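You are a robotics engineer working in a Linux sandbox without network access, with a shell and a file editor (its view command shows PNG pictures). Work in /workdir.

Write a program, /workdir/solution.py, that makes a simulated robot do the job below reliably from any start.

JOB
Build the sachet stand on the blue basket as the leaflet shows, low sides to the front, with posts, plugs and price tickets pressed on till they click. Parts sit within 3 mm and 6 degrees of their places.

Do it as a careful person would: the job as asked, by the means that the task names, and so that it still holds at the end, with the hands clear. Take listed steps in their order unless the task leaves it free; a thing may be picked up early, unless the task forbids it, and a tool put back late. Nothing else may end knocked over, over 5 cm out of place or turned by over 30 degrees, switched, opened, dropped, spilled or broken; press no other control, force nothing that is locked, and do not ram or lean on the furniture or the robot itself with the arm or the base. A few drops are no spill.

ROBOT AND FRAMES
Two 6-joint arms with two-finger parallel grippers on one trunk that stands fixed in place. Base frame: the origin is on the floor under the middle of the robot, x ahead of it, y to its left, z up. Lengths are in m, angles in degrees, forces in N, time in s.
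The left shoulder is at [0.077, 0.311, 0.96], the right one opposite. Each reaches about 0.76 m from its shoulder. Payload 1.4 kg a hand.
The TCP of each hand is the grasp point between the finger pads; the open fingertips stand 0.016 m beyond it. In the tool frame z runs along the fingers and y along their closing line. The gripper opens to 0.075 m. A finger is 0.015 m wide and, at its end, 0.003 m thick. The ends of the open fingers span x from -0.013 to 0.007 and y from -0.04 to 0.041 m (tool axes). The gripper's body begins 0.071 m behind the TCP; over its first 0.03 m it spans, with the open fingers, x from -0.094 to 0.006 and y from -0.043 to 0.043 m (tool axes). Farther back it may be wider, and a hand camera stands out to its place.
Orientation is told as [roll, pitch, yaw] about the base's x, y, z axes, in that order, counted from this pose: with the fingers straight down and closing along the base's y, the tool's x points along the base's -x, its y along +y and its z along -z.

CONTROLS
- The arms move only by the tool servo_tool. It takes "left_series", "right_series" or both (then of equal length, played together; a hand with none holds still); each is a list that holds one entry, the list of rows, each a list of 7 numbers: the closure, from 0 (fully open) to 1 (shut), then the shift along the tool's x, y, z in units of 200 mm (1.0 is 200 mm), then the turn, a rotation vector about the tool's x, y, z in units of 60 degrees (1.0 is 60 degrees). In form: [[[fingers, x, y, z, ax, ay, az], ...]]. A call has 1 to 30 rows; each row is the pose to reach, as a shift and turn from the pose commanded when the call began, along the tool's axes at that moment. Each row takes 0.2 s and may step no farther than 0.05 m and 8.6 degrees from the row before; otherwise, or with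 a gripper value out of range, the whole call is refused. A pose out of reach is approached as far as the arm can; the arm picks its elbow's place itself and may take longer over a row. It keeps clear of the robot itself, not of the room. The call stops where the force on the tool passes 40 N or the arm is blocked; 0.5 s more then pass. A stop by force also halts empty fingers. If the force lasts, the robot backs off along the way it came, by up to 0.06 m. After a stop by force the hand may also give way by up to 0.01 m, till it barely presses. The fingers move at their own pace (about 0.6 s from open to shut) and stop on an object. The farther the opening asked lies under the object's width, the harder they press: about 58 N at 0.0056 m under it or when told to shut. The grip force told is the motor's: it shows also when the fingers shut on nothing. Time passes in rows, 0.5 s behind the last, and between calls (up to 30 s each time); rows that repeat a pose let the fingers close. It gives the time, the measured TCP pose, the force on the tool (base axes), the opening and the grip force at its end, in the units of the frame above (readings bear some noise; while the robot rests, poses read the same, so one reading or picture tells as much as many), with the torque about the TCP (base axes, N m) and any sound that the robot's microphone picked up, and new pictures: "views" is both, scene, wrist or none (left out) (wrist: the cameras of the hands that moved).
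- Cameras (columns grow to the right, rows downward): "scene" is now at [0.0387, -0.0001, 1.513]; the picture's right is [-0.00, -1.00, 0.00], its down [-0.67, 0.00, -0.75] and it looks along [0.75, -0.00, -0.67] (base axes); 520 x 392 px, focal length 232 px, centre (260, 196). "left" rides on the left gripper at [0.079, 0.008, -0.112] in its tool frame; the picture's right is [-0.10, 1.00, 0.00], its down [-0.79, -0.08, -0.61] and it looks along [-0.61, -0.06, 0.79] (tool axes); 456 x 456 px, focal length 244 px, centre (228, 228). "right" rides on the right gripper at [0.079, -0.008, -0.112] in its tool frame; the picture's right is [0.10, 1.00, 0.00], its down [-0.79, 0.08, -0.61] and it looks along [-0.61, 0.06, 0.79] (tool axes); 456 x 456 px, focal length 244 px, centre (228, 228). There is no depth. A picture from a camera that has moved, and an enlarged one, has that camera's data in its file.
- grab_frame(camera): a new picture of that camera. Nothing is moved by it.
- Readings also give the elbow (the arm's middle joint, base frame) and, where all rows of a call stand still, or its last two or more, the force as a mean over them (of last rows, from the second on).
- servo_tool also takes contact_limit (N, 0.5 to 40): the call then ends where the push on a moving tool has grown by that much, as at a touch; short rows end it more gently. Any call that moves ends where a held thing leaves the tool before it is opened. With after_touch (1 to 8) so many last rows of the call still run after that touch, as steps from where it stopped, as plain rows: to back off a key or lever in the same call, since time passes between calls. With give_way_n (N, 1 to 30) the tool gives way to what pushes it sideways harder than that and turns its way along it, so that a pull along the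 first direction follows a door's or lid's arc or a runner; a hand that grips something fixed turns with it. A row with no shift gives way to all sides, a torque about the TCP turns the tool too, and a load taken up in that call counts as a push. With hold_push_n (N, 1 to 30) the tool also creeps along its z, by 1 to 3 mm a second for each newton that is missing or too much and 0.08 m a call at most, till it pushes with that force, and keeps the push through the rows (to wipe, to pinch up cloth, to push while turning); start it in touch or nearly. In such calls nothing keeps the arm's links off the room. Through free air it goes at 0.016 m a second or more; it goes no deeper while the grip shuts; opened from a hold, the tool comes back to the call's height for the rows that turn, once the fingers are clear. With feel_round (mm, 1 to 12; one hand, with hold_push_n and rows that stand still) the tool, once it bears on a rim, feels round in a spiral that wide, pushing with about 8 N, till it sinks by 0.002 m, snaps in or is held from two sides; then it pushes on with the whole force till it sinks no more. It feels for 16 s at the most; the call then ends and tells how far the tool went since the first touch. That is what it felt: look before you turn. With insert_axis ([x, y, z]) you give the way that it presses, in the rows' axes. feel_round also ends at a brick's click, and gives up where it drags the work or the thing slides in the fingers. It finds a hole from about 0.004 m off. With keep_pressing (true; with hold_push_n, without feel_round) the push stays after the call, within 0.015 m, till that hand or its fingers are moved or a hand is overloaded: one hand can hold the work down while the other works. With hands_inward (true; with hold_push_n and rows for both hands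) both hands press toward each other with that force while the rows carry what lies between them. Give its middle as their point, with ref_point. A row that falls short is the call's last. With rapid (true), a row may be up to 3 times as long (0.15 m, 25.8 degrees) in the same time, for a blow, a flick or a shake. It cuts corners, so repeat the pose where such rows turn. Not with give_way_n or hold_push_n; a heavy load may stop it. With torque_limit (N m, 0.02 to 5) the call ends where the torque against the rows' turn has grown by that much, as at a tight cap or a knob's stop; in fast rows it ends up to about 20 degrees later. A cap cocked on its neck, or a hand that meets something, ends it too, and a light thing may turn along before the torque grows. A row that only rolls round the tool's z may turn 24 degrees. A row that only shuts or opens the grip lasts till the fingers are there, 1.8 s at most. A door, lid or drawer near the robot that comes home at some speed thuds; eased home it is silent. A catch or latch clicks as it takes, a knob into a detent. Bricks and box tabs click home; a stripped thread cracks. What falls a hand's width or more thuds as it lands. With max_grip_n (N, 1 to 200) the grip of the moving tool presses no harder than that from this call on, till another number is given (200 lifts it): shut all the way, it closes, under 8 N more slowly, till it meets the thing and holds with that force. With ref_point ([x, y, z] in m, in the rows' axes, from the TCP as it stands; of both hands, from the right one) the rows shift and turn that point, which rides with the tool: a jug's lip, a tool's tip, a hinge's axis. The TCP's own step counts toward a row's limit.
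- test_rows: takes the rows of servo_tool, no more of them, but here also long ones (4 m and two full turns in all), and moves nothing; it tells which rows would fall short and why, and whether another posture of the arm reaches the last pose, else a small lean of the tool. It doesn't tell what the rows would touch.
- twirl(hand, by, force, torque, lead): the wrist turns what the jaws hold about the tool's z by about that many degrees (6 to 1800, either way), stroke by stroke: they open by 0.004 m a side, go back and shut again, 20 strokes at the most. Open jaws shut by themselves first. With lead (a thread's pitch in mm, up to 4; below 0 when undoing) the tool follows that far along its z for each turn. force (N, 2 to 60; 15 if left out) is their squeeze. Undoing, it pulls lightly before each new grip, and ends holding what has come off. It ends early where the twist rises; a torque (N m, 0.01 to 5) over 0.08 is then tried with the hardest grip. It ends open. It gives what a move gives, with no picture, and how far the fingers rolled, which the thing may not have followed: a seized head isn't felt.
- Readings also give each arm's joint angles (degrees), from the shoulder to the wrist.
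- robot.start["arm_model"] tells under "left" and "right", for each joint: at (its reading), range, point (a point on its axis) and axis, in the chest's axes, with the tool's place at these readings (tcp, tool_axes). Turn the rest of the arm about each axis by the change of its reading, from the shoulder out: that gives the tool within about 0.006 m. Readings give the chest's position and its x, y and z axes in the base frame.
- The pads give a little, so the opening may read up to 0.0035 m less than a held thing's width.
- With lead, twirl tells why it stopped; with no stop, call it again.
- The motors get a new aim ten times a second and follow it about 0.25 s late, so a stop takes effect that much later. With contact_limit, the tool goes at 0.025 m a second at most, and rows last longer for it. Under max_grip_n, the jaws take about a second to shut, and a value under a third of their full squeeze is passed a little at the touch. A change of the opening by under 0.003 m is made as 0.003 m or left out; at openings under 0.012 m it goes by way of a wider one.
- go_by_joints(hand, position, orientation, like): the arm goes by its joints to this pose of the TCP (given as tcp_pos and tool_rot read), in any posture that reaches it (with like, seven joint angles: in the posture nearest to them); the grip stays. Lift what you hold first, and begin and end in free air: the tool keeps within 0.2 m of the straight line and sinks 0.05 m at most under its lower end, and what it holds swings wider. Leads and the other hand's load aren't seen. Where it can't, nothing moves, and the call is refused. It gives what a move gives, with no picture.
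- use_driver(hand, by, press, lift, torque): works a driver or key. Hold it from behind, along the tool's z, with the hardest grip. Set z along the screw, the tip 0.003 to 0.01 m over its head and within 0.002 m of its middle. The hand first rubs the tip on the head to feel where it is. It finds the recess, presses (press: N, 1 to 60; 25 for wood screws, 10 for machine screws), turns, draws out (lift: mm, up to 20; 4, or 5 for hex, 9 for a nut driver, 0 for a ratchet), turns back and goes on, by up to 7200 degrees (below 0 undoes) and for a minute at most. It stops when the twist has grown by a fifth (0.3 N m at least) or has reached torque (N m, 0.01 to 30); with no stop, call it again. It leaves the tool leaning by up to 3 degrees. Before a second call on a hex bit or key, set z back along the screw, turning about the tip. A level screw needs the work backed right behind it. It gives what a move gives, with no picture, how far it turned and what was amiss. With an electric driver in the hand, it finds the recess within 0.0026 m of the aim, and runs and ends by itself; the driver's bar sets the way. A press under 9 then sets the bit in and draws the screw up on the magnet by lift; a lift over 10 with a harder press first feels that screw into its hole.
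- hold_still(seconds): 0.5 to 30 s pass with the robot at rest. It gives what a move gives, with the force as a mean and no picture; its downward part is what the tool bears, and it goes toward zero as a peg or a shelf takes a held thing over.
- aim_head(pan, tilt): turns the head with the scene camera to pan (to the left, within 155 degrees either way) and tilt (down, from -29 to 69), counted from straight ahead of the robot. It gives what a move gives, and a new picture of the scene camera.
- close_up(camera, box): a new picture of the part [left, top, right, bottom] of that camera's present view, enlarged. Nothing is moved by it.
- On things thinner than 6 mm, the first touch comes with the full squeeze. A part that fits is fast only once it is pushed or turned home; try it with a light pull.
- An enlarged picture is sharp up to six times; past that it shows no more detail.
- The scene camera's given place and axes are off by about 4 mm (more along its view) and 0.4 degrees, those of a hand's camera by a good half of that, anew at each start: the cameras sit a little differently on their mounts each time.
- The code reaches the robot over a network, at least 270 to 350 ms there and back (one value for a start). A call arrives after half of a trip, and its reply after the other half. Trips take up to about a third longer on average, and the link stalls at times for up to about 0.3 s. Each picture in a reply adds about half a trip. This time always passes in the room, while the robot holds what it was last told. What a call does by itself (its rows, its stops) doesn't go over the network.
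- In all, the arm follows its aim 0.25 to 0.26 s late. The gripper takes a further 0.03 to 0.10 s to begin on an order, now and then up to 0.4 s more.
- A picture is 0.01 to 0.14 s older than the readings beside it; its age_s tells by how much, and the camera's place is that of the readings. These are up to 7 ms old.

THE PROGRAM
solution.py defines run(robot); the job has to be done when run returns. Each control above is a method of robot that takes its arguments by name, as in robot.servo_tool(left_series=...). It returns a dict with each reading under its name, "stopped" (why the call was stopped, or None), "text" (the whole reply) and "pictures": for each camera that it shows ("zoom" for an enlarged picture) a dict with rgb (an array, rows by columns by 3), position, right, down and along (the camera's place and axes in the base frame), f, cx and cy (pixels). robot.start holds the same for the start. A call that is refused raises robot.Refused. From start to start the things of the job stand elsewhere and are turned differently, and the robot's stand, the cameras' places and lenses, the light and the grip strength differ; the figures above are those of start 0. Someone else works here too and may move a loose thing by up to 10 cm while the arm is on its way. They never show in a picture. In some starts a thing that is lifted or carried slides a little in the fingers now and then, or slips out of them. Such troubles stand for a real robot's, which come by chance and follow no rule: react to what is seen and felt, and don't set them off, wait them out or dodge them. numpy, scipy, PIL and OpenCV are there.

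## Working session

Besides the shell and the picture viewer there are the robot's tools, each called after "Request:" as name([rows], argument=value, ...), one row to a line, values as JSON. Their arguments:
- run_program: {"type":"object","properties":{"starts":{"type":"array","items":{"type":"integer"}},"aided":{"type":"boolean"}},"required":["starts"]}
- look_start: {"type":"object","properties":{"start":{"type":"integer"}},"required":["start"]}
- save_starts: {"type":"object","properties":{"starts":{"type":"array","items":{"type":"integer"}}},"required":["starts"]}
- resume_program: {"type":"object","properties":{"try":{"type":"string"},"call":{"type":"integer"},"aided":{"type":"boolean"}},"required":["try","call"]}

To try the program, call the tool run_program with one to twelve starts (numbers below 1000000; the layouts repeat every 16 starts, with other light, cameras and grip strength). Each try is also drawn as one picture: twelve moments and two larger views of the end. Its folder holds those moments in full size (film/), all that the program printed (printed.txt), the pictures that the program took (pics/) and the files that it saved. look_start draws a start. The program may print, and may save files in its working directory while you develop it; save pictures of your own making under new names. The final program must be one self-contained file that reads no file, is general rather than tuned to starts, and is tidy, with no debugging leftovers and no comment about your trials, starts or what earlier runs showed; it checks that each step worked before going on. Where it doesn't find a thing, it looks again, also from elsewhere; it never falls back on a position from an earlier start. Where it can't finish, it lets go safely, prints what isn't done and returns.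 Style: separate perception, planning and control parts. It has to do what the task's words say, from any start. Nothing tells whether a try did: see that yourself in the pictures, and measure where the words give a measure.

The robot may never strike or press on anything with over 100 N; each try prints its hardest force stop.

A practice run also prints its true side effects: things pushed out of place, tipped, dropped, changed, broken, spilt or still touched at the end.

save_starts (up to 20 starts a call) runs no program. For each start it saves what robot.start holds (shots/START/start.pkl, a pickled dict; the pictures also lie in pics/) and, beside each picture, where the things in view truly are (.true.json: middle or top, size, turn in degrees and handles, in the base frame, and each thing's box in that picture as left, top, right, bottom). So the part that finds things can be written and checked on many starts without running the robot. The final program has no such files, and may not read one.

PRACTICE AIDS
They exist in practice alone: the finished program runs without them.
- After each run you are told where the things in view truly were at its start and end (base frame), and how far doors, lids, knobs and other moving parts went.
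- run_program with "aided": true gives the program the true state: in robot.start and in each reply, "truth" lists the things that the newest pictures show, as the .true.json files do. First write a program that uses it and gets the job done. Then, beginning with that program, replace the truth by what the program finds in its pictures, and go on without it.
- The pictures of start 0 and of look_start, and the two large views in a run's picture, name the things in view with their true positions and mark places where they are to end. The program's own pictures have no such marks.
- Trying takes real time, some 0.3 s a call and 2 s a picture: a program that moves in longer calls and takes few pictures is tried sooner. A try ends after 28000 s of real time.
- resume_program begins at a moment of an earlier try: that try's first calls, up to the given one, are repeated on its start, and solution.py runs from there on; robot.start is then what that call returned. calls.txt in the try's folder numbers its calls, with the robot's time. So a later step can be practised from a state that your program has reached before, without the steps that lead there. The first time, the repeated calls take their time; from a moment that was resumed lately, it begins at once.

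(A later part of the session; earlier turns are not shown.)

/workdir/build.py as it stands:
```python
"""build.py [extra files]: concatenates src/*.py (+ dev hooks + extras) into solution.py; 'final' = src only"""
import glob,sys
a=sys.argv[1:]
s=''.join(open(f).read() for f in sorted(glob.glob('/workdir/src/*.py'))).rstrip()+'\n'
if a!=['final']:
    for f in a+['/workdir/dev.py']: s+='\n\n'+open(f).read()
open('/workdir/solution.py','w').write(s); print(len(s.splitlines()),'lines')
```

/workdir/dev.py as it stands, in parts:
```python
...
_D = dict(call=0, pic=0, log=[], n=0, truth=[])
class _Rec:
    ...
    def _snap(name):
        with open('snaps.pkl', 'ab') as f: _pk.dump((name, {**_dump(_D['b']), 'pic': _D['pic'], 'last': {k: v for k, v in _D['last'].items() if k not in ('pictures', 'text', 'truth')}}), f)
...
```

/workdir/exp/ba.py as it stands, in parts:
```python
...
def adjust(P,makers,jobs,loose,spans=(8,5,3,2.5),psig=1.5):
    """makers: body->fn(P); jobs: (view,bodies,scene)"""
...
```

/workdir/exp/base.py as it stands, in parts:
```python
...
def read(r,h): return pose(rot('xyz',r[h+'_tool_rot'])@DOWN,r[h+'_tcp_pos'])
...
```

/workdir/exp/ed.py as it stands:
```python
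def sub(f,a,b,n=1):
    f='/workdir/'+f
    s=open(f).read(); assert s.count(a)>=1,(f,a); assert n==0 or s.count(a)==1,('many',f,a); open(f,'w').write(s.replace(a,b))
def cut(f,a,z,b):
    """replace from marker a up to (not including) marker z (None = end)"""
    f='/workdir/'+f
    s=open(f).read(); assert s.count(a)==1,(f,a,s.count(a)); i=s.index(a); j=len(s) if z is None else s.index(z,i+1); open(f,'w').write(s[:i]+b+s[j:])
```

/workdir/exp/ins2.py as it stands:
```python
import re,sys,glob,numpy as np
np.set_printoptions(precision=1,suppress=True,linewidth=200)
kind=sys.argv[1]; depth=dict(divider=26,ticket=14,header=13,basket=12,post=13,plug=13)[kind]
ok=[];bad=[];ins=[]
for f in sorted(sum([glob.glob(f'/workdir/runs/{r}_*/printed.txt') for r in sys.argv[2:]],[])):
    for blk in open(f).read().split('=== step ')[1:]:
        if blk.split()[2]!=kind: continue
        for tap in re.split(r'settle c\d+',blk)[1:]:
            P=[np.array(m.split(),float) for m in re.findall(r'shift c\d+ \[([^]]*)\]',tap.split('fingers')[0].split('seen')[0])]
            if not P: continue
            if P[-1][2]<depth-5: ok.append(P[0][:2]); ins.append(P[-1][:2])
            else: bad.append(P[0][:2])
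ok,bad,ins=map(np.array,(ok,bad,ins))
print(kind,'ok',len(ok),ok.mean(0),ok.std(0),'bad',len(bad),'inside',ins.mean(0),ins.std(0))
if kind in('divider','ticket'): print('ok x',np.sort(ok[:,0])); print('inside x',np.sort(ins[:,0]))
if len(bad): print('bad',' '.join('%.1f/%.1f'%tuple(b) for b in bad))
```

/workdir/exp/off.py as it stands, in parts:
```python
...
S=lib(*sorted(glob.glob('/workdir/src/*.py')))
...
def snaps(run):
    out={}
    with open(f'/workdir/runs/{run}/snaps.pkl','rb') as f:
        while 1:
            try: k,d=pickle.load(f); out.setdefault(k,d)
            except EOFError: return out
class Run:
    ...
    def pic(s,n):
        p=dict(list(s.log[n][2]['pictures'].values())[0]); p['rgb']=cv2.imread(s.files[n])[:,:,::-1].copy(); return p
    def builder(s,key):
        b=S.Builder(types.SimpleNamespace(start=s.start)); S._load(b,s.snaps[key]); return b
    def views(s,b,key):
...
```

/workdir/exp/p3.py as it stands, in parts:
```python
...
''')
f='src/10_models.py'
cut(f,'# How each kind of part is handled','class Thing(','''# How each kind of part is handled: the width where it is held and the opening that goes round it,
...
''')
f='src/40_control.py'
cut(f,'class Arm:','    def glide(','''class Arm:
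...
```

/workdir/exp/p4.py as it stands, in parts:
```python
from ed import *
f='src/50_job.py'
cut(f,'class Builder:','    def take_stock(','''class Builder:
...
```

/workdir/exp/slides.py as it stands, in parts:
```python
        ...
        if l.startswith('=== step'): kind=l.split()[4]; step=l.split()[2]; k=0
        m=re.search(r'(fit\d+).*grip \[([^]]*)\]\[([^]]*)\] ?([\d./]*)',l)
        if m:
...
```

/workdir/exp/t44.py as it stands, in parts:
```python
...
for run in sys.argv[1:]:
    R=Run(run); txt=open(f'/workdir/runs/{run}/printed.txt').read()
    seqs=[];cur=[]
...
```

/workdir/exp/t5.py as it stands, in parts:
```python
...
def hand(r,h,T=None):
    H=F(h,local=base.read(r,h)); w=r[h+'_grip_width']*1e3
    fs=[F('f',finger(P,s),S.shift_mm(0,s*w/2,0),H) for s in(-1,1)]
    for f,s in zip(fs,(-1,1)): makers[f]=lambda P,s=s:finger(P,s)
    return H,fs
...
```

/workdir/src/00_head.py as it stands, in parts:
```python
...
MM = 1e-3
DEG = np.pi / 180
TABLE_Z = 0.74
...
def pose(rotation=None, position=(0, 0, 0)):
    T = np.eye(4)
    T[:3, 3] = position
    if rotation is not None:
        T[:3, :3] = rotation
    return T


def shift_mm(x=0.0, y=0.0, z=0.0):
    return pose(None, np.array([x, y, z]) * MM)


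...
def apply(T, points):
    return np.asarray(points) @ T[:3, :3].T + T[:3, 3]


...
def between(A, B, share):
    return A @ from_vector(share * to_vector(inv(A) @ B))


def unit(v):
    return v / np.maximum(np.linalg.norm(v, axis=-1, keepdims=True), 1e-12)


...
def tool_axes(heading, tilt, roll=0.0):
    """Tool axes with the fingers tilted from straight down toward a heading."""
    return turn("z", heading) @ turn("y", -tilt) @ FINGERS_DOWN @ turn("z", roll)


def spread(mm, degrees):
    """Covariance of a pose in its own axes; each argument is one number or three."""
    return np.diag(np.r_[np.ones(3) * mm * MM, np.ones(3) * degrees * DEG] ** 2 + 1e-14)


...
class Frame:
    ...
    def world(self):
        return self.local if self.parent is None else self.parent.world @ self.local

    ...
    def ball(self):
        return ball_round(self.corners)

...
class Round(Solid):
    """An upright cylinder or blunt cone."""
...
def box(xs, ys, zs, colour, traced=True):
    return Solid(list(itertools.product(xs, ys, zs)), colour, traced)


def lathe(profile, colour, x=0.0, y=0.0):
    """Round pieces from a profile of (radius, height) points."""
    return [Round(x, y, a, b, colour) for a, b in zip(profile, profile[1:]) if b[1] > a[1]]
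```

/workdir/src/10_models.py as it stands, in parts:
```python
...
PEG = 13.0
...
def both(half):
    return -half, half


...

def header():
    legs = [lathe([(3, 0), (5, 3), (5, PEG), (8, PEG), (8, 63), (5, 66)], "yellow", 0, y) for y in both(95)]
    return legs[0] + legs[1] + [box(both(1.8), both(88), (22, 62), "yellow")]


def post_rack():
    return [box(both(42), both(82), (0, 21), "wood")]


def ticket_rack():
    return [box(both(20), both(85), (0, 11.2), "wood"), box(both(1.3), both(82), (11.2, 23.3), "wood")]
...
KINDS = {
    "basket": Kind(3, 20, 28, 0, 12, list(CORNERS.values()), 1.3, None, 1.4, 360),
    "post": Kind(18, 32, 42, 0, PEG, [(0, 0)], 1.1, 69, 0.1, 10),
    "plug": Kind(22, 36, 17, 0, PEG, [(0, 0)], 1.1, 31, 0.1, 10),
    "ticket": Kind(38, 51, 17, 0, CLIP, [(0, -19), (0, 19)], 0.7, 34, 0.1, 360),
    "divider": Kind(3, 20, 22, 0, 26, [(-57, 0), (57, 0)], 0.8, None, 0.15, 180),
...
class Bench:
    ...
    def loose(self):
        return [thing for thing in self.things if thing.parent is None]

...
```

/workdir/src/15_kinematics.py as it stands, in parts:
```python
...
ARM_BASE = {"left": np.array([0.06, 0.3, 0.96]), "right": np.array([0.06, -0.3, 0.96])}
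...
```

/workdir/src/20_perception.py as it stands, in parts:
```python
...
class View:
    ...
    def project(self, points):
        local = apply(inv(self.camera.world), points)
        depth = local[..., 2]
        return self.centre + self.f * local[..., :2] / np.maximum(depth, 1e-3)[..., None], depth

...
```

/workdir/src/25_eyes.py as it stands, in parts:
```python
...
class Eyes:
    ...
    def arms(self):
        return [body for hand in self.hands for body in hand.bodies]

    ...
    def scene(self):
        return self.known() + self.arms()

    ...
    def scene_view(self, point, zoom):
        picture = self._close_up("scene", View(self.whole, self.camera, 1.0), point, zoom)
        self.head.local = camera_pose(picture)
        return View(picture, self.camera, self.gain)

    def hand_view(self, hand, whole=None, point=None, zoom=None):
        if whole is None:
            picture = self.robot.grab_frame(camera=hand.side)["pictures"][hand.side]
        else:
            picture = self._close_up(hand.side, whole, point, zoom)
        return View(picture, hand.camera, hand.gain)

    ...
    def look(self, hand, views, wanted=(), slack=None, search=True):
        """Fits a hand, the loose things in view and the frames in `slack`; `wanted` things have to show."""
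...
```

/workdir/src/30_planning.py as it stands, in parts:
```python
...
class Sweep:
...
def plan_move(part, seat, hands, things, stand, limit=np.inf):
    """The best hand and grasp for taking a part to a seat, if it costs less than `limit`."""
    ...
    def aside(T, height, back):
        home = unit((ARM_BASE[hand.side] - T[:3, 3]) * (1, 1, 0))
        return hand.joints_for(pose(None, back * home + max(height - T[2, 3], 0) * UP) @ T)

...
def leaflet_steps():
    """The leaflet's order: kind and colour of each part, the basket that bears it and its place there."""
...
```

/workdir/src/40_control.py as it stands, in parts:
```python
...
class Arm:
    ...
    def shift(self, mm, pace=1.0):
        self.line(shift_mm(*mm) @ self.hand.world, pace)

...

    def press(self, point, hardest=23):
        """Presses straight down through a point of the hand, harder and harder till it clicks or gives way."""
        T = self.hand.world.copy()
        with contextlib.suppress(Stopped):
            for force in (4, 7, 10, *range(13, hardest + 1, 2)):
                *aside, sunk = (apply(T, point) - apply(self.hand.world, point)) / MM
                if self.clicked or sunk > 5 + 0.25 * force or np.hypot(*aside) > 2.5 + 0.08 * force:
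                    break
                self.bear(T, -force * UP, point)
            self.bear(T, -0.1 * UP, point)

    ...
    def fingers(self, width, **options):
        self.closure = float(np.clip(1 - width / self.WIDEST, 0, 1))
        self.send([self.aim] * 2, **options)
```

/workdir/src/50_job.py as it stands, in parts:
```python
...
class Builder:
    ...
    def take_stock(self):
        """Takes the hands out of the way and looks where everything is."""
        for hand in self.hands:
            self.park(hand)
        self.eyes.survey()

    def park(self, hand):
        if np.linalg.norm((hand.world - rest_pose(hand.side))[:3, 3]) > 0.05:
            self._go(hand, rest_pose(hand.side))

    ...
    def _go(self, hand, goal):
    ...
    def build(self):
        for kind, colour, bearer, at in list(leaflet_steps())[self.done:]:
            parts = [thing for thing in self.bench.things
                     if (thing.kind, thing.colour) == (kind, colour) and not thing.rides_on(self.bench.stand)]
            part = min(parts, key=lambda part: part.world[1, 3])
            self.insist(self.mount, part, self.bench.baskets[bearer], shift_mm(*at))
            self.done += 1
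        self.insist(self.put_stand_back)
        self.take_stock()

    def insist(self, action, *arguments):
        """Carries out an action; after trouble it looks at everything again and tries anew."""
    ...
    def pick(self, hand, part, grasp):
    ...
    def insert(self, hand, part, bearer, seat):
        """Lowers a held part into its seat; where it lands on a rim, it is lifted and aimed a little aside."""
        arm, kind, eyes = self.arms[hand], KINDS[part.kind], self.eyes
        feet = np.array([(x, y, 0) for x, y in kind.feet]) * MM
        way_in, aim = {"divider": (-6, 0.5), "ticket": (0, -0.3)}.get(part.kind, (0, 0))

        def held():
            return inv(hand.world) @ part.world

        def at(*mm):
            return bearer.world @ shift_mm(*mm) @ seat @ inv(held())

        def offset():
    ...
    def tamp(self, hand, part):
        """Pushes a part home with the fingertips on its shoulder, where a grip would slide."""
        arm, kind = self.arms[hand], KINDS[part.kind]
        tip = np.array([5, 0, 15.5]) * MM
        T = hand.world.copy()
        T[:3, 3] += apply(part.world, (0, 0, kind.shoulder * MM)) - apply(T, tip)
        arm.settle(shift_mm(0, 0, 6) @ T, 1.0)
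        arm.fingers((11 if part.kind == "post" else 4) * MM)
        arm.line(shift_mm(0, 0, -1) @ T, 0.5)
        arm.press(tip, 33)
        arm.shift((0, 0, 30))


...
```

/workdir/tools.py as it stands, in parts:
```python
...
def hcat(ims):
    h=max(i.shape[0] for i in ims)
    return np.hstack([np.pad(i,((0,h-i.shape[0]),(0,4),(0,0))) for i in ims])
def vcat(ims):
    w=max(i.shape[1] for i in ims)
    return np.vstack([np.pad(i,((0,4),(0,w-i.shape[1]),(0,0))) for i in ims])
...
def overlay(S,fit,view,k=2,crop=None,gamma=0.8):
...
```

View /tmp/m.png

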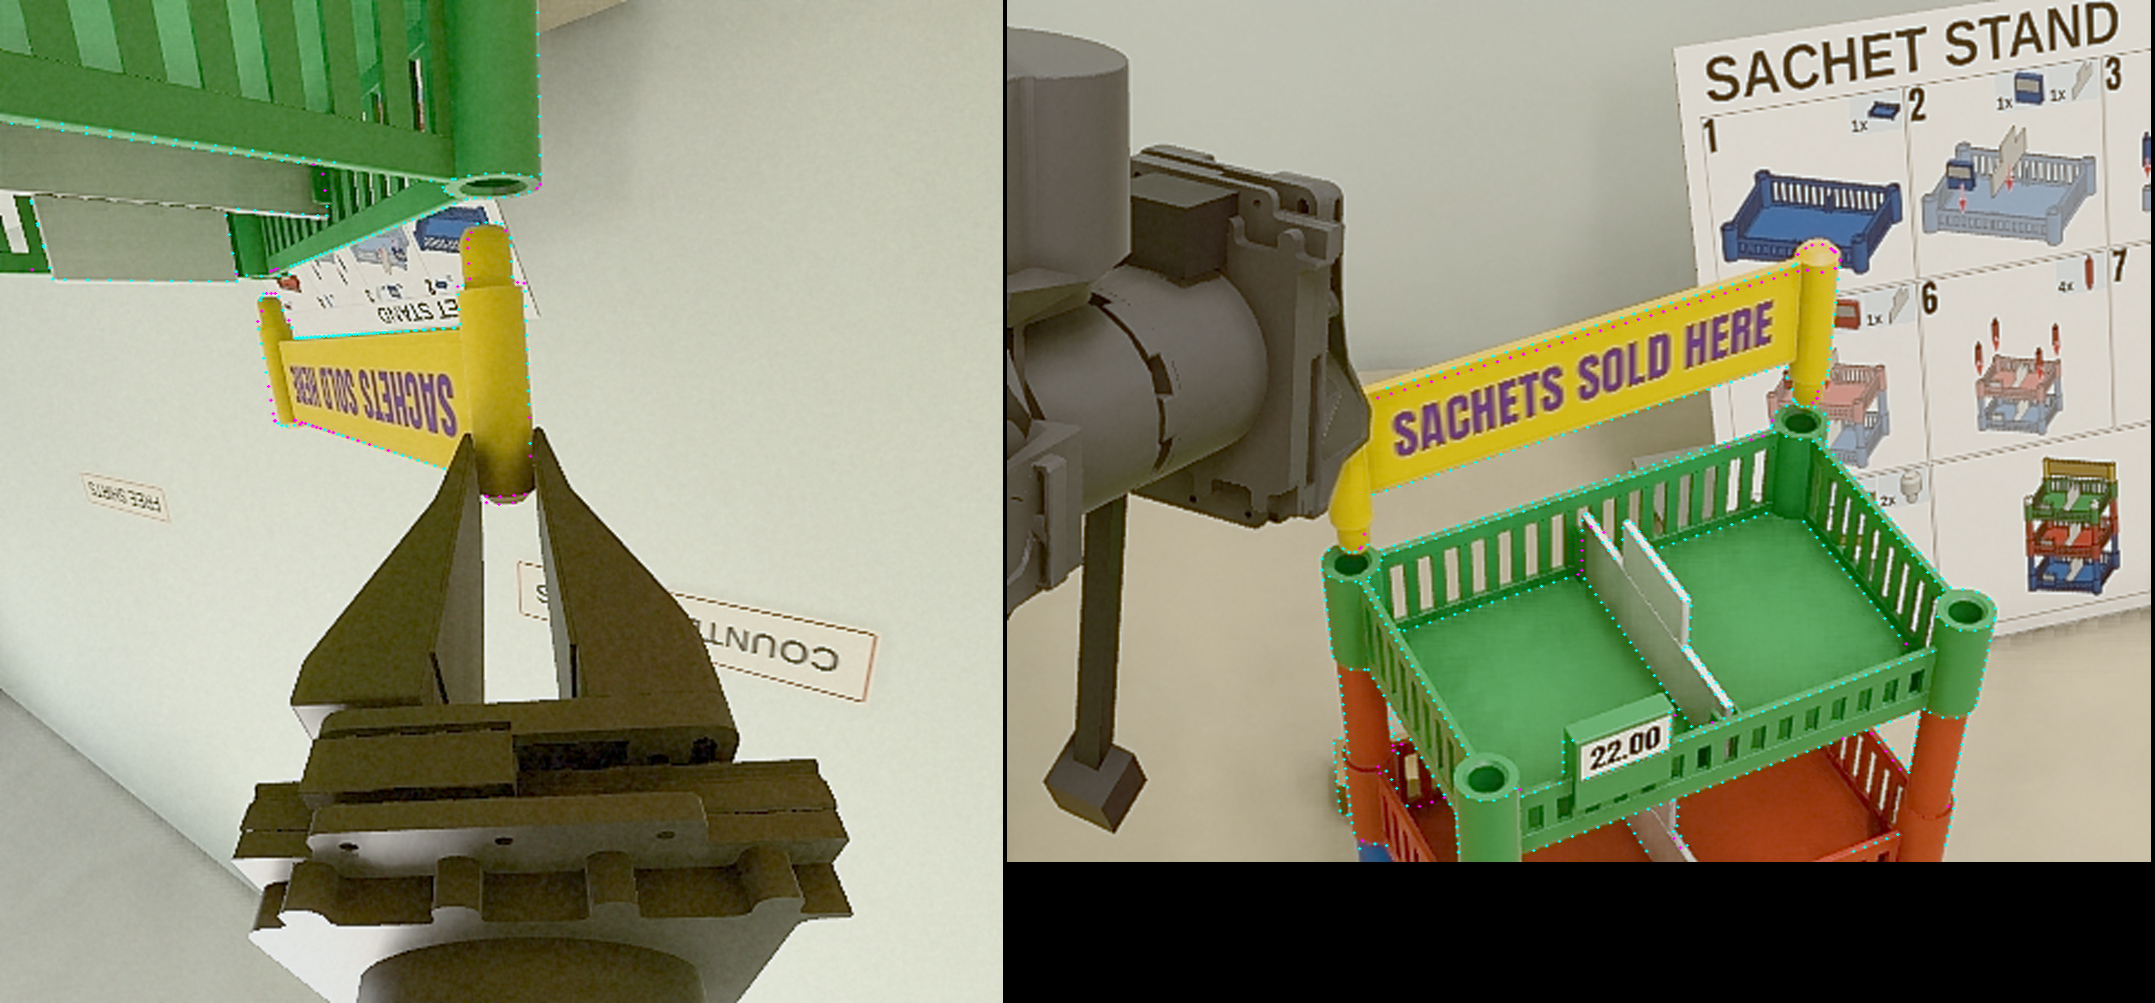

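```bash
cd /workdir && cat > exp/t52.py <<'E'
from off import *
import ba; ba.S=S
import re
def mk(P):
    legs=[S.lathe([(P['tip'],0),(P['peg'],P['ch']),(P['peg'],P['sh']),(P['leg'],P['sh']),(P['leg'],P['top']),(P['cap'],P['end'])],'yellow',0,y) for y in (-P['y'],P['y'])]
    return legs[0]+legs[1]+[S.box((-P['t'],P['t']),(-88,88),(P['lo'],P['hi']),'yellow')]
for run in sys.argv[1:]:
    R=Run(run); txt=open(f'/workdir/runs/{run}/printed.txt').read()
    seg=txt[txt.rindex('=== step 16'):txt.index('=== step 17')]
    keys=[k for k in re.findall(r'(fit\d+) ',seg) if k in R.snaps]
    P=dict(tip=4,peg=6,ch=2,sh=13,leg=8,top=63,cap=5,end=66,y=95,t=2,lo=23,hi=63)
    jobs=[];makers={};loose={}
    for key in keys:
        b=R.builder(key); h,V=R.views(b,key)
        part=[t for t in b.bench.things if t.kind=='header'][0]
        if len(V)<2 or part.root is not h or len(jobs)>5: continue
        part.solids=mk(P)
        fit=b.eyes.look(h,V,[part],{h.grip:b.FRESH_GRIP},search=False)
        makers[part]=mk; loose.update({h:S.spread(1.5,.4),h.grip:b.FRESH_GRIP,b.bench.stand:S.spread([1,1,.1],[.05,.05,.5])})
        bodies=[part,b.bench.baskets['green']]
        jobs+=[(v,bodies,b.eyes.scene()) for v in V]
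    print(run,len(jobs)); fit=ba.adjust(P,makers,jobs,loose,spans=(5,3,2.5),psig=1.0)
cv2.imwrite('/tmp/m.png',hcat([overlay(S,fit,j[0],2.2,gamma=.6) for j in jobs[-2:]]))
E
./py exp/t52.py 019_start{18,19,20,21,22,26,17} | grep -v '^[0-9.]* [0-9]* 0'
```

```text
019_start18 4
tip=3.3? peg=5.7 ch=1.7 sh=13.4? leg=7.8 top=63.1? cap=4.6? end=65.2? y=95.1 t=0.8 lo=21.3 hi=62.2
019_start19 4
tip=4.0? peg=5.9 ch=2.4 sh=13.2 leg=7.9 top=62.7? cap=4.8? end=65.9? y=95.2 t=2.0 lo=21.2 hi=62.4
019_start20 4
tip=4.1? peg=5.8 ch=2.3? sh=13.2 leg=7.9 top=62.7? cap=5.1? end=65.5? y=95.4 t=2.0 lo=21.5 hi=62.5
019_start21 4
tip=4.4? peg=5.8 ch=2.2 sh=13.1 leg=7.9 top=62.9? cap=4.9? end=65.9? y=95.2 t=2.1 lo=21.5 hi=62.5
019_start22 4
tip=4.0? peg=5.7 ch=2.1? sh=13.2 leg=7.8 top=62.8? cap=4.8? end=65.8? y=95.3 t=1.9? lo=21.5 hi=62.6
019_start26 6
tip=4.2? peg=5.9 ch=2.3 sh=13.0 leg=7.8 top=62.8? cap=5.2? end=66.2? y=95.3 t=2.2 lo=22.1 hi=62.4
019_start17 6
tip=3.6? peg=5.7 ch=1.8 sh=13.4 leg=8.0 top=62.4? cap=4.4? end=64.6? y=95.1 t=0.2 lo=21.1 hi=62.6
```

```bash
cd /workdir && cat > exp/t53.py <<'E'
from off import *
import re
ims=[]
for run in sys.argv[1:]:
    R=Run(run); txt=open(f'/workdir/runs/{run}/printed.txt').read()
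    seg=txt[txt.rindex('=== step 16'):txt.index('=== step 17')]
    keys=[k for k in re.findall(r'(fit\d+) ',seg) if k in R.snaps]
    key=keys[-2]
    b=R.builder(key); h,V=R.views(b,key)
    part=[t for t in b.bench.things if t.kind=='header'][0]
    v=V[-1]; c=v.project(S.apply(part.world,(0,0,.055)))[0].astype(int)
    im=np.clip(v.rgb,0,255).astype(np.uint8)[max(c[1]-30,0):c[1]+30,max(c[0]-45,0):c[0]+45,::-1]
    ims.append(cv2.resize(im,None,fx=3,fy=3,interpolation=cv2.INTER_CUBIC))
cv2.imwrite('/tmp/m.png',vcat([hcat(ims[k:k+4]) for k in range(0,len(ims),4)]))
E
./py exp/t53.py 019_start{17..28}
```

```text
(no output)
```

View /tmp/m.png

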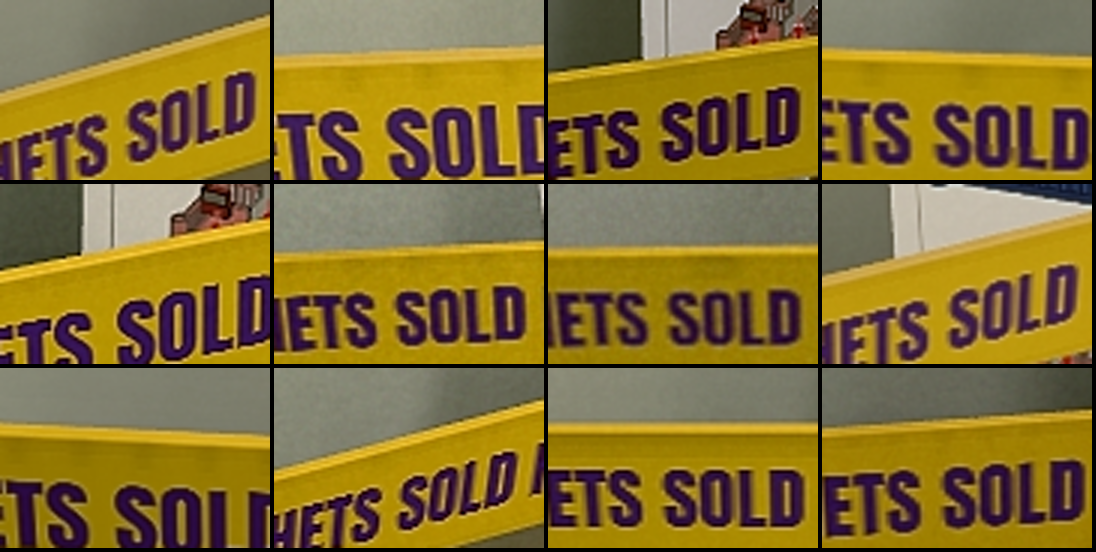

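```bash
cd /workdir && ./py exp/ins2.py divider 019_start{17..28} | cut -c1-230 | head -70
```

```text
divider ok 0 nan nan bad 0 inside nan nan/workdir/exp/ins2.py:14: RuntimeWarning: Mean of empty slice.
  print(kind,'ok',len(ok),ok.mean(0),ok.std(0),'bad',len(bad),'inside',ins.mean(0),ins.std(0))
numpy/_core/_methods.py:144: RuntimeWarning: invalid value encountered in scalar divide
  ret = ret.dtype.type(ret / rcount)
numpy/_core/_methods.py:222: RuntimeWarning: Degrees of freedom <= 0 for slice
  ret = _var(a, axis=axis, dtype=dtype, out=out, ddof=ddof,
numpy/_core/_methods.py:180: RuntimeWarning: invalid value encountered in divide
  arrmean = um.true_divide(arrmean, div, out=arrmean,
numpy/_core/_methods.py:214: RuntimeWarning: invalid value encountered in scalar divide
  ret = ret.dtype.type(ret / rcount)
Traceback (most recent call last):
  File "/workdir/exp/ins2.py", line 15, in <module>
    if kind in('divider','ticket'): print('ok x',np.sort(ok[:,0])); print('inside x',np.sort(ins[:,0]))
                                                         ~~^^^^^
IndexError: too many indices for array: array is 1-dimensional, but 2 were indexed
```

```bash
cd /workdir && cat exp/ins2.py; ./py exp/ins2.py divider 019 2>&1| cut -c1-230 | head -70
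```

```text
import re,sys,glob,numpy as np
np.set_printoptions(precision=1,suppress=True,linewidth=200)
kind=sys.argv[1]; depth=dict(divider=26,ticket=14,header=13,basket=12,post=13,plug=13)[kind]
ok=[];bad=[];ins=[]
for f in sorted(sum([glob.glob(f'/workdir/runs/{r}_*/printed.txt') for r in sys.argv[2:]],[])):
    for blk in open(f).read().split('=== step ')[1:]:
        if blk.split()[2]!=kind: continue
        for tap in re.split(r'settle c\d+',blk)[1:]:
            P=[np.array(m.split(),float) for m in re.findall(r'shift c\d+ \[([^]]*)\]',tap.split('fingers')[0].split('seen')[0])]
            if not P: continue
            if P[-1][2]<depth-5: ok.append(P[0][:2]); ins.append(P[-1][:2])
            else: bad.append(P[0][:2])
ok,bad,ins=map(np.array,(ok,bad,ins))
print(kind,'ok',len(ok),ok.mean(0),ok.std(0),'bad',len(bad),'inside',ins.mean(0),ins.std(0))
if kind in('divider','ticket'): print('ok x',np.sort(ok[:,0])); print('inside x',np.sort(ins[:,0]))
if len(bad): print('bad',' '.join('%.1f/%.1f'%tuple(b) for b in bad))
divider ok 34 [ 0.5 -0.3] [1.  0.6] bad 20 inside [-0.2 -0.6] [2.5 0.8]
ok x [-1.4 -1.1 -0.8 -0.6 -0.6 -0.3 -0.3 -0.2 -0.1 -0.1  0.1  0.1  0.2  0.2  0.2  0.3  0.3  0.4  0.6  0.7  0.7  0.8  0.8  0.8  0.8  1.   1.   1.1  1.1  1.2  1.3  1.3  1.3  4.6]
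inside x [-10.4  -7.4  -2.7  -2.4  -2.1  -1.2  -0.9  -0.9  -0.7  -0.4  -0.4  -0.2  -0.1  -0.1  -0.1   0.1   0.1   0.2   0.5   0.6   0.6   0.7   0.8   0.8   0.9   1.    1.1   1.3   1.5   1.5   1.8   2.    2.9
   3.3]
bad 0.5/-0.2 -0.9/0.0 -0.9/0.4 -1.5/0.0 -2.1/-0.8 0.1/-0.2 0.4/1.4 2.4/-2.8 -1.2/-1.3 0.3/0.7 -0.5/-0.3 0.7/0.3 1.0/1.3 0.1/0.5 1.7/-0.7 0.7/0.0 1.0/0.4 -1.3/-0.4 0.5/0.2 -0.2/-0.7
```

```bash
cd /workdir && cat > /tmp/e.py <<'E'
import sys; sys.path.insert(0,'/workdir/exp')
from ed import *
cut('src/10_models.py','def header():','def post_rack','''def header():
    """Its top may glare, and is not traced."""
    solids = [box(both(2), both(88), (21.5, 62), "yellow"), box(both(2), both(88), (62, 62.6), "yellow", False)]
    for y in both(95):
        solids += lathe([(4, 0), (6, 2), (6, PEG), (8, PEG), (8, 63)], "yellow", 0, y)
        solids.append(Round(0, y, (8, 63), (5, 66), "yellow", False))
    return solids


''')
sub('src/40_control.py','def press(self, point, hardest=23):\n        """Presses straight down through a point of the hand, harder and harder till it clicks or gives way."""',
 'def press(self, point, hardest=23, leeway=8):\n        """Presses straight down through a point of the hand, harder and harder till it clicks, gives way\n        or slides more than `leeway` mm aside."""')
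sub('src/40_control.py','np.hypot(*aside) > 2.5 + 0.08 * force','np.hypot(*aside) > leeway + 0.08 * force')
sub('src/50_job.py','arm.press(tip, 33)','arm.press(tip, 33, 2.5)')
sub('src/50_job.py','"divider": (-6, 0.5)','"divider": (-6, 1.4)')
sub('src/50_job.py','''            self.done += 1
        self.insist(self.put_stand_back)
''','''            self.done += 1
            self.insist(self.put_stand_back)
''')
E
./py /tmp/e.py; cat exp/steps.py; ./py exp/steps.py 019 | cut -c1-250
```

```text
from off import *
import re
for f in sorted(glob.glob(f'/workdir/runs/{sys.argv[1]}_*/printed.txt')):
    run=f.split('/')[3]; st,log=pickle.load(open(f'/workdir/runs/{run}/log.pkl','rb')); txt=open(f).read(); out=[]
    for blk in txt.split('=== step ')[1:]:
        w=blk.split(); hs=re.findall(r'hold (\w+) (\w+) (\w+) tilt (\d+) hd (\S+).*q \[([^]]*)\]',blk); cs=re.findall(r'settle c(\d+)',blk)
        if not hs or not cs: continue
        side=hs[-1][0]; r=log[int(cs[-1])-1][2]; c=int(cs[-1])
        while side+'_tcp_pos' not in r: c-=1; r=log[c-1][2]
        e=S.inverse(side,S.read_pose(r,side))[2]/S.DEG; e0=float(hs[-1][5].split()[2]); taps=len(cs)
        if min(e,e0)<48 or taps>1 or len(hs)>1: out.append('%s%s:%s%s/%.0f/%.0f%s%s'%(w[0],w[2][:2],side[0],hs[-1][3],e0,e,'*%d'%taps if taps>1 else '','S' if len(hs)>1 else ''))
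    print(run[4:],*out)
start17 4po:l44/134/52*2 6ba:l36/73/44 8di:r40/127/48 16he:l72/43/80*7S
start18 0ti:r36/106/48 1di:r44/137/48 6ba:l60/37/76 8di:r48/140/45*2 14ti:r52/115/61*2 15di:r56/144/44 16he:r70/44/54S 18pl:l68/121/121*3S
start19 1di:r36/124/61*2 4po:l44/129/51*2 16he:r70/46/76 17pl:r40/131/46
start20 1di:r32/110/56*7 6ba:l56/46/70S 7ti:r48/108/89*2 7ti:r32/67/62*4 8di:r40/123/54*2 15di:r56/140/66*3 16he:r68/54/69S 17pl:r52/133/50*3 18pl:l68/116/116*3S
start21 1di:r36/121/55*2 16he:l74/32/76S
start22 1di:r44/130/46 4po:l52/137/48 15di:r60/137/48 16he:r74/38/34S 17pl:r60/133/45 18pl:l68/110/110*3S
start23 11po:l64/139/47 15di:r56/138/42 16he:r74/47/58S 17pl:r60/139/59*2 18pl:l68/115/115*3S
start24 8di:r44/136/45 11po:l56/139/46 15di:r52/141/39 16he:l72/37/63S 18pl:r68/115/114*3S
start25 14ti:r48/116/70*3 16he:r70/44/94*2S 17pl:r52/134/36 18pl:l68/117/117*3S
start26 4po:r60/83/59*2 4po:l64/62/58*3 7ti:r32/82/43 8di:r40/134/36*2 14ti:r44/109/47 15di:r52/144/49*2 16he:l74/27/67*4S 18pl:r64/129/128*3S
start27 6ba:l56/44/75 9po:r48/82/50*2 15di:r48/134/47 16he:r66/49/64S 17pl:r52/131/32 18pl:l68/120/120*3S
start28 1di:r40/112/51*3 14ti:l48/100/68*3 15di:r64/128/72*3S 16he:r74/28/88S 17pl:r48/121/46
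```

```bash
cd /workdir && cat > exp/opt_data.py <<'E'
def _build(self):
    rng=np.random.default_rng(int(abs(self.bench.stand.world[0,3])*1e6))
    steps=list(leaflet_steps()); order=[2,0,1,17,3,0,1,18,9]
    used={'ticket':iter(['blue','red'])}
    for n in order:
        kind,colour,bearer,at=steps[n]
        if kind=='ticket': colour=next(used['ticket'])
        part=min([t for t in self.bench.things if (t.kind,t.colour)==(kind,colour)],key=lambda p:p.world[1,3])
        seat=self.bench.stand.world@shift_mm(*at)
        print('=== drop',part.name,_D['call'])
        try:
            plan=plan_move(part,seat,self.hands,self.eyes.known(),self.bench.stand)
            part.local=part.local@plan.source_turn; hand=plan.hand; arm=self.arms[hand]
            self.pick(hand,part,plan.grasp)
            share=max(rng.uniform(-0.4,0.6),0)
            goal=shift_mm(0,0,70)@seat@plan.seat_turn@plan.grasp
            if share:
                arm.shift((0,0,35)); self._go(hand,between(hand.world,goal,share))
            at=apply(part.world,part.ball[0]); arm.load=(0.,np.zeros(3))
            arm.fingers(KINDS[kind].opening*MM); self.bench.things.remove(part)
            self.park(hand)
            _snap('drop%d'%_D['call'])
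            self.eyes.scene_view((0.62,-0.045,TABLE_Z),410/self.eyes.whole['f'])
            self.eyes.scene_view((*at[:2],TABLE_Z),3.5)
            known=[apply(t.world,t.ball[0]) for t in self.bench.things]
            def cands(): return [t for t in _D['truth'] if kind in t['name'] and 'rack' not in t['name'] and 'centre' in t and min(np.linalg.norm(np.array(t['centre'])-k) for k in known+_FALLEN)>0.008]
            c=cands()
            for d in ((0,0),(0,.12),(0,-.12),(-.1,0),(.1,0)):
                if not c: self.eyes.scene_view((at[0]+d[0],at[1]+d[1],TABLE_Z),9); c=cands()
            print('share %.2f'%share,'from',at,'->',c)
            p=np.array(c[0]['centre']) if c else np.r_[at[:2],0.76]
            _FALLEN.append(p)
            home=p-ARM_BASE[hand.side]
            T=pose(tool_axes(np.arctan2(home[1],home[0])/DEG,12 if np.hypot(*home[:2])<.5 else 30),p+(0,0,0.12)-unit(home*(1,1,0))*(0.01 if np.hypot(*home[:2])<.5 else 0.07))
            self._go(hand,T)
            w=self.eyes.hand_view(hand); self.eyes.scene_view(p,6)
            _snap('seen%d'%_D['call'])
            self.take_stock()
        except Trouble as e:
            print('trouble',e); self.take_stock()
_FALLEN=[]
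Builder.build=_build
E
./py build.py exp/opt_data.py
```

```text
1861 lines
```

Request:
run_program(starts=[1,2,4,5], aided=true)

```text
start 1: the program ran to its end; ended at 887 s after 350 calls; force stops 2, the hardest at 41 N; side effects: stand blue post on the floor; stand blue post on the floor; picture: runs/020_start1/film.png
truly, at the start (base frame, m): blue basket middle [0.613, -0.067, 0.762], turned -75.0 degrees; basket divider middle [0.481, -0.231, 0.774], turned -92.0 degrees; red basket middle [0.699, 0.212, 0.762], turned -79.0 degrees; basket divider middle [0.479, -0.271, 0.774], turned -92.0 degrees; green basket middle [0.691, -0.333, 0.762], turned -93.0 degrees; basket divider middle [0.478, -0.311, 0.774], turned -92.0 degrees; header sign middle [0.75, -0.063, 0.781], turned -89.0 degrees; blue price ticket middle [0.465, -0.008, 0.769], turned -87.0 degrees; blue post middle [0.5, 0.31, 0.788], turned -118.0 degrees; blue post middle [0.481, 0.274, 0.788], turned -118.0 degrees; blue post middle [0.463, 0.239, 0.788], turned -118.0 degrees; blue post middle [0.444, 0.204, 0.788], turned -118.0 degrees; red price ticket middle [0.458, 0.108, 0.769], turned -87.0 degrees; red post middle [0.539, 0.289, 0.788], turned -118.0 degrees; red post middle [0.52, 0.254, 0.788], turned -118.0 degrees; red post middle [0.502, 0.218, 0.788], turned -118.0 degrees
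truly, at the end (base frame, m): blue basket middle [0.666, 0.038, 0.762], turned -72.0 degrees; basket divider middle [0.481, -0.231, 0.774], turned -91.0 degrees; red basket middle [0.705, 0.256, 0.762], turned -84.0 degrees; basket divider middle [0.535, -0.179, 0.766], turned -85.0 degrees; green basket middle [0.695, -0.324, 0.762], turned -98.0 degrees; basket divider middle [0.48, -0.311, 0.774], turned -91.0 degrees; header sign middle [0.777, -0.056, 0.781], turned -91.0 degrees; blue price ticket middle [0.502, -0.008, 0.757], turned -71.0 degrees; blue post middle [0.506, 0.309, 0.788], turned -118.0 degrees; blue post middle [0.487, 0.273, 0.788], turned -115.0 degrees; blue post middle [0.629, 0.31, 0.009], turned -74.0 degrees; red price ticket middle [0.459, 0.101, 0.769], turned -88.0 degrees; red post middle [0.544, 0.288, 0.788], turned -118.0 degrees; red post middle [0.526, 0.253, 0.788], turned -118.0 degrees; red post middle [0.507, 0.218, 0.788], turned -126.0 degrees; red post middle [0.53, 0.149, 0.781], turned -123.0 degrees

start 2: the program ran to its end; ended at 889 s after 370 calls; force stops 0; side effects: none; picture: runs/020_start2/film.png
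truly, at the start (base frame, m): blue basket middle [0.641, -0.047, 0.762], turned -89.0 degrees; red basket middle [0.798, 0.2, 0.762], turned -74.0 degrees; basket divider middle [0.465, -0.264, 0.774], turned -92.0 degrees; green basket middle [0.689, -0.314, 0.762], turned -73.0 degrees; basket divider middle [0.463, -0.304, 0.774], turned -92.0 degrees; header sign middle [0.775, -0.05, 0.781], turned -99.0 degrees; blue price ticket middle [0.485, -0.081, 0.769], turned -82.0 degrees; blue post middle [0.438, 0.239, 0.788], turned -68.0 degrees; blue post middle [0.453, 0.202, 0.788], turned -68.0 degrees; blue post middle [0.468, 0.165, 0.788], turned -68.0 degrees; blue post middle [0.483, 0.128, 0.788], turned -68.0 degrees; red price ticket middle [0.469, 0.034, 0.769], turned -82.0 degrees; red post middle [0.478, 0.256, 0.788], turned -68.0 degrees; red post middle [0.493, 0.219, 0.788], turned -68.0 degrees; red post middle [0.509, 0.182, 0.788], turned -68.0 degrees; red post middle [0.524, 0.145, 0.788], turned -68.0 degrees
truly, at the end (base frame, m): blue basket middle [0.641, -0.047, 0.762], turned -89.0 degrees; basket divider middle [0.466, -0.222, 0.774], turned -92.0 degrees; red basket middle [0.798, 0.2, 0.762], turned -74.0 degrees; basket divider middle [0.53, -0.157, 0.744], turned 93.0 degrees; green basket middle [0.69, -0.314, 0.762], turned -73.0 degrees; basket divider middle [0.574, -0.201, 0.741], turned -91.0 degrees; header sign middle [0.775, -0.05, 0.781], turned -99.0 degrees; blue price ticket middle [0.486, -0.083, 0.769], turned -82.0 degrees; blue post middle [0.438, 0.238, 0.788], turned -70.0 degrees; blue post middle [0.452, 0.2, 0.788], turned -70.0 degrees; blue post middle [0.5, 0.057, 0.749], turned 30.0 degrees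; blue post middle [0.565, 0.03, 0.781], turned -79.0 degrees; red price ticket middle [0.565, -0.019, 0.757], turned 99.0 degrees; red post middle [0.48, 0.253, 0.788], turned -71.0 degrees; red post middle [0.493, 0.216, 0.788], turned -71.0 degrees; red post middle [0.507, 0.178, 0.788], turned -72.0 degrees

start 4: the program ran to its end; ended at 856 s after 366 calls; force stops 0; side effects: none; picture: runs/020_start4/film.png
truly, at the start (base frame, m): blue basket middle [0.602, -0.068, 0.762], turned -90.0 degrees; basket divider middle [0.498, -0.239, 0.774], turned -77.0 degrees; red basket middle [0.762, 0.247, 0.762], turned -105.0 degrees; basket divider middle [0.507, -0.278, 0.774], turned -77.0 degrees; green basket middle [0.684, -0.358, 0.762], turned -99.0 degrees; basket divider middle [0.517, -0.317, 0.774], turned -77.0 degrees; header sign middle [0.784, -0.083, 0.781], turned -107.0 degrees; blue price ticket middle [0.495, -0.142, 0.769], turned -89.0 degrees; blue post middle [0.469, 0.209, 0.788], turned -93.0 degrees; blue post middle [0.467, 0.169, 0.788], turned -93.0 degrees; blue post middle [0.465, 0.129, 0.788], turned -93.0 degrees; blue post middle [0.463, 0.089, 0.788], turned -93.0 degrees; red price ticket middle [0.493, -0.026, 0.769], turned -89.0 degrees; red post middle [0.513, 0.206, 0.788], turned -93.0 degrees; red post middle [0.511, 0.166, 0.788], turned -93.0 degrees; red post middle [0.509, 0.126, 0.788], turned -93.0 degrees
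truly, at the end (base frame, m): blue basket middle [0.602, -0.068, 0.762], turned -90.0 degrees; basket divider middle [0.498, -0.237, 0.774], turned -77.0 degrees; red basket middle [0.762, 0.247, 0.762], turned -105.0 degrees; basket divider middle [0.504, -0.253, 0.769], turned -77.0 degrees; green basket middle [0.684, -0.358, 0.762], turned -99.0 degrees; basket divider middle [0.518, -0.319, 0.774], turned -77.0 degrees; header sign middle [0.784, -0.083, 0.781], turned -107.0 degrees; blue price ticket middle [0.433, -0.148, 0.745], turned -94.0 degrees; blue post middle [0.469, 0.209, 0.788], turned -93.0 degrees; blue post middle [0.467, 0.17, 0.788], turned -93.0 degrees; blue post middle [0.513, -0.075, 0.761], turned 3.0 degrees; blue post middle [0.54, 0.055, 0.749], turned -42.0 degrees; red price ticket middle [0.507, 0.009, 0.755], turned 154.0 degrees; red post middle [0.513, 0.207, 0.788], turned -93.0 degrees; red post middle [0.511, 0.167, 0.788], turned -93.0 degrees; red post middle [0.509, 0.127, 0.788], turned -93.0 degrees

start 5: the program ran to its end; ended at 883 s after 367 calls; force stops 0; side effects: stand knob on the floor; picture: runs/020_start5/film.png
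truly, at the start (base frame, m): blue basket middle [0.607, -0.054, 0.762], turned -83.0 degrees; basket divider middle [0.507, -0.229, 0.774], turned -95.0 degrees; red basket middle [0.704, 0.257, 0.762], turned -76.0 degrees; basket divider middle [0.503, -0.269, 0.774], turned -95.0 degrees; green basket middle [0.671, -0.335, 0.762], turned -79.0 degrees; basket divider middle [0.499, -0.309, 0.774], turned -95.0 degrees; header sign middle [0.745, -0.036, 0.781], turned -83.0 degrees; blue price ticket middle [0.459, -0.139, 0.769], turned -93.0 degrees; blue post middle [0.447, 0.284, 0.788], turned -97.0 degrees; blue post middle [0.442, 0.244, 0.788], turned -97.0 degrees; blue post middle [0.437, 0.205, 0.788], turned -97.0 degrees; blue post middle [0.433, 0.165, 0.788], turned -97.0 degrees; red price ticket middle [0.466, -0.023, 0.769], turned -93.0 degrees; red post middle [0.49, 0.279, 0.788], turned -97.0 degrees; red post middle [0.476, 0.16, 0.788], turned -97.0 degrees; green price ticket middle [0.463, -0.081, 0.769], turned -93.0 degrees
truly, at the end (base frame, m): blue basket middle [0.607, -0.054, 0.762], turned -83.0 degrees; basket divider middle [0.506, -0.228, 0.774], turned -95.0 degrees; red basket middle [0.704, 0.257, 0.762], turned -76.0 degrees; basket divider middle [0.563, -0.15, 0.81], turned -89.0 degrees; green basket middle [0.671, -0.335, 0.762], turned -79.0 degrees; basket divider middle [0.588, -0.24, 0.766], turned 103.0 degrees; header sign middle [0.745, -0.036, 0.781], turned -83.0 degrees; blue price ticket middle [0.461, -0.139, 0.769], turned -93.0 degrees; blue post middle [0.446, 0.285, 0.788], turned -96.0 degrees; blue post middle [0.442, 0.245, 0.788], turned -96.0 degrees; blue post middle [0.438, 0.205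, 0.788], turned -131.0 degrees; blue post middle [0.623, -0.07, 0.753], turned -141.0 degrees; red price ticket middle [0.467, -0.023, 0.769], turned -93.0 degrees; red post middle [0.49, 0.28, 0.788], turned -96.0 degrees; red post middle [0.485, 0.24, 0.788], turned -97.0 degrees; red post middle [0.481, 0.2, 0.788], turned -97.0 degrees
```

```bash
cd /workdir; for s in 1 2 4 5; do echo; grep -E "=== drop|share|trouble|!!|Error" runs/020_start$s/printed.txt | sed -E "s/'size': \[[^]]*\], //g; s/, 'foot_top_z[^}]*//g; s/'name': //g; s/'centre': //g" | cut -c1-210; done
cat > exp/t54.py <<'E'
from off import *
ims=[]
for s in (1,2,4,5):
    R=Run('020_start%d'%s)
    for key in R.snaps:
        if key.startswith('seen'):
            b=R.builder(key) if 0 else None
            n=R.snaps[key]['call']-1
            im=R.pic(n)['rgb'][:,:,::-1]; H,W=im.shape[:2]
            im=cv2.resize(im[H//2-130:H//2+130,W//2-130:W//2+130],(220,220)); cv2.putText(im,'%d %s'%(s,key),(2,12),0,.45,(0,255,255),1); ims.append(im)
cv2.imwrite('/tmp/m.png',vcat([hcat(ims[k:k+8]) for k in range(0,len(ims),8)]))
E
./py exp/t54.py
```

```text
=== drop blue post 19
   !! call 41  ['heard: thud, thud']
share 0.13 from [0.48 0.16 0.87] -> [{'blue post', [0.629, 0.31, 0.009], 'yaw': -74.0, 'tilt': 90}]
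   !! call 46 stopped in row 29 (right hand): the force on the tool passed its limit at 41 N (the readings are from after the stop); the commanded pose is now the measured one []
trouble stopped in row 29 (right hand): the force on the tool passed its limit at 41 N (the readings are from after the stop); the commanded pose is now the measured one
=== drop blue ticket 56
share 0.46 from [ 0.51 -0.02  0.85] -> [{'blue price ticket', [0.502, -0.008, 0.757], 'yaw': -71.0, 'tilt': 0}]
=== drop white divider 94
share 0.00 from [ 0.48 -0.31  0.83] -> [{'basket divider', [0.48, -0.31, 0.774], 'yaw': -91.0, 'tilt': 1}]
=== drop white plug 126
   !! call 145  ['heard: thud']
share 0.39 from [ 0.5  -0.26  0.85] -> []
=== drop blue post 166
   !! call 186  ['heard: thud, thud, thud']
share 0.00 from [0.47 0.24 0.84] -> [{'blue post', [0.443, 0.504, 0.009], 'yaw': -77.0, 'tilt': 90}]
   !! call 192 stopped in row 29 (right hand): the force on the tool passed its limit at 40 N (the readings are from after the stop); the commanded pose is now the measured one []
trouble stopped in row 29 (right hand): the force on the tool passed its limit at 40 N (the readings are from after the stop); the commanded pose is now the measured one
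=== drop red ticket 201
share 0.00 from [0.46 0.11 0.81] -> [{'red price ticket', [0.459, 0.101, 0.769], 'yaw': -88.0, 'tilt': 0}]
=== drop white divider 235
   !! call 253  ['heard: thud']
share 0.30 from [ 0.54 -0.18  0.86] -> [{'basket divider', [0.535, -0.179, 0.766], 'yaw': -85.0, 'tilt': 1}]
=== drop white plug 269
share 0.45 from [ 0.57 -0.25  0.85] -> []
=== drop red post 312
share 0.15 from [0.53 0.15 0.87] -> [{'red post', [0.53, 0.149, 0.781], 'yaw': -123.0, 'tilt': 0}]

=== drop blue post 20
   !! call 41  ['heard: thud']
share 0.38 from [0.57 0.03 0.88] -> [{'blue post', [0.565, 0.03, 0.781], 'yaw': -79.0, 'tilt': 0}]
=== drop blue ticket 58
share 0.00 from [ 0.49 -0.08  0.81] -> [{'blue price ticket', [0.486, -0.083, 0.769], 'yaw': -82.0, 'tilt': 0}]
=== drop white divider 95
share 0.59 from [ 0.57 -0.15  0.85] -> [{'basket divider', [0.574, -0.201, 0.741], 'yaw': -105.0, 'tilt': 90}]
=== drop white plug 131
share 0.37 from [ 0.49 -0.23  0.85] -> []
=== drop blue post 172
share 0.19 from [0.49 0.11 0.88] -> [{'blue post', [0.505, 0.062, 0.749], 'yaw': 21.0, 'tilt': 90}]
=== drop red ticket 210
share 0.37 from [0.51 0.02 0.85] -> [{'red price ticket', [0.565, -0.019, 0.757], 'yaw': 99.0, 'tilt': 0}]
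=== drop white divider 248
share 0.42 from [ 0.54 -0.17  0.86] -> [{'basket divider', [0.53, -0.157, 0.744], 'yaw': 93.0, 'tilt': 90}]
=== drop white plug 284
share 0.00 from [ 0.48 -0.38  0.81] -> []
=== drop red post 327
share 0.00 from [0.53 0.15 0.83] -> [{'red post', [0.507, 0.178, 0.788], 'yaw': -72.0, 'tilt': 0}]

=== drop blue post 20
share 0.29 from [0.51 0.01 0.87] -> [{'blue post', [0.517, 0.016, 0.781], 'yaw': -104.0, 'tilt': 0}]
=== drop blue ticket 56
share 0.00 from [ 0.49 -0.15  0.81] -> [{'blue price ticket', [0.433, -0.148, 0.745], 'yaw': -94.0, 'tilt': 90}]
=== drop white divider 91
share 0.00 from [ 0.51 -0.32  0.83] -> [{'basket divider', [0.508, -0.278, 0.774], 'yaw': -77.0, 'tilt': 0}, {'basket divider', [0.518, -0.317, 0.774], 'yaw': -77.0, 'tilt': 0}]
=== drop white plug 127
share 0.24 from [ 0.51 -0.32  0.85] -> []
=== drop blue post 168
   !! call 189  ['heard: thud']
share 0.57 from [ 0.5  -0.04  0.88] -> [{'blue post', [0.508, -0.076, 0.761], 'yaw': 1.0, 'tilt': 90}]
=== drop red ticket 207
share 0.42 from [ 0.51 -0.03  0.85] -> [{'red price ticket', [0.507, 0.009, 0.755], 'yaw': 154.0, 'tilt': 134}]
=== drop white divider 247
share 0.06 from [ 0.51 -0.27  0.86] -> [{'basket divider', [0.517, -0.265, 0.774], 'yaw': -78.0, 'tilt': 1}, {'basket divider', [0.52, -0.318, 0.774], 'yaw': -77.0, 'tilt': 6}]
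=== drop white plug 284
share 0.54 from [ 0.5  -0.28  0.85] -> []
=== drop red post 328
share 0.08 from [0.51 0.06 0.86] -> [{'blue post', [0.54, 0.055, 0.749], 'yaw': -42.0, 'tilt': 90}]

=== drop blue post 20
share 0.47 from [0.55 0.03 0.87] -> [{'blue post', [0.447, 0.284, 0.788], 'yaw': -97.0, 'tilt': 0}, {'blue post', [0.437, 0.205, 0.788], 'yaw': -97.0, 'tilt': 0}, {'blue post', [0.623, -0.07, 0.753], 'yaw': -14
=== drop blue ticket 60
share 0.00 from [ 0.47 -0.13  0.81] -> [{'blue price ticket', [0.461, -0.139, 0.769], 'yaw': -93.0, 'tilt': 0}]
=== drop white divider 100
share 0.59 from [ 0.57 -0.16  0.85] -> [{'basket divider', [0.588, -0.24, 0.766], 'yaw': 103.0, 'tilt': 174}]
=== drop white plug 135
   !! call 155  ['heard: thud']
   !! call 156  ['heard: thud']
share 0.32 from [ 0.48 -0.26  0.85] -> []
=== drop blue post 177
share 0.00 from [0.44 0.21 0.83] -> [{'blue post', [0.438, 0.204, 0.788], 'yaw': -131.0, 'tilt': 0}, {'blue post', [0.623, -0.07, 0.753], 'yaw': -141.0, 'tilt': 90}, {'red post', [0.49, 0.279, 0.788], 'yaw': -9
=== drop red ticket 215
share 0.00 from [ 0.47 -0.02  0.81] -> [{'red price ticket', [0.467, -0.023, 0.769], 'yaw': -93.0, 'tilt': 0}]
=== drop white divider 252
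share 0.56 from [ 0.57 -0.15  0.85] -> [{'basket divider', [0.563, -0.15, 0.81], 'yaw': -89.0, 'tilt': 0}]
=== drop white plug 289
   !! call 308  ['heard: thud']
share 0.20 from [ 0.5  -0.34  0.85] -> []
=== drop red post 330
share 0.00 from [0.48 0.17 0.84] -> [{'blue post', [0.623, -0.07, 0.753], 'yaw': -141.0, 'tilt': 90}]
```

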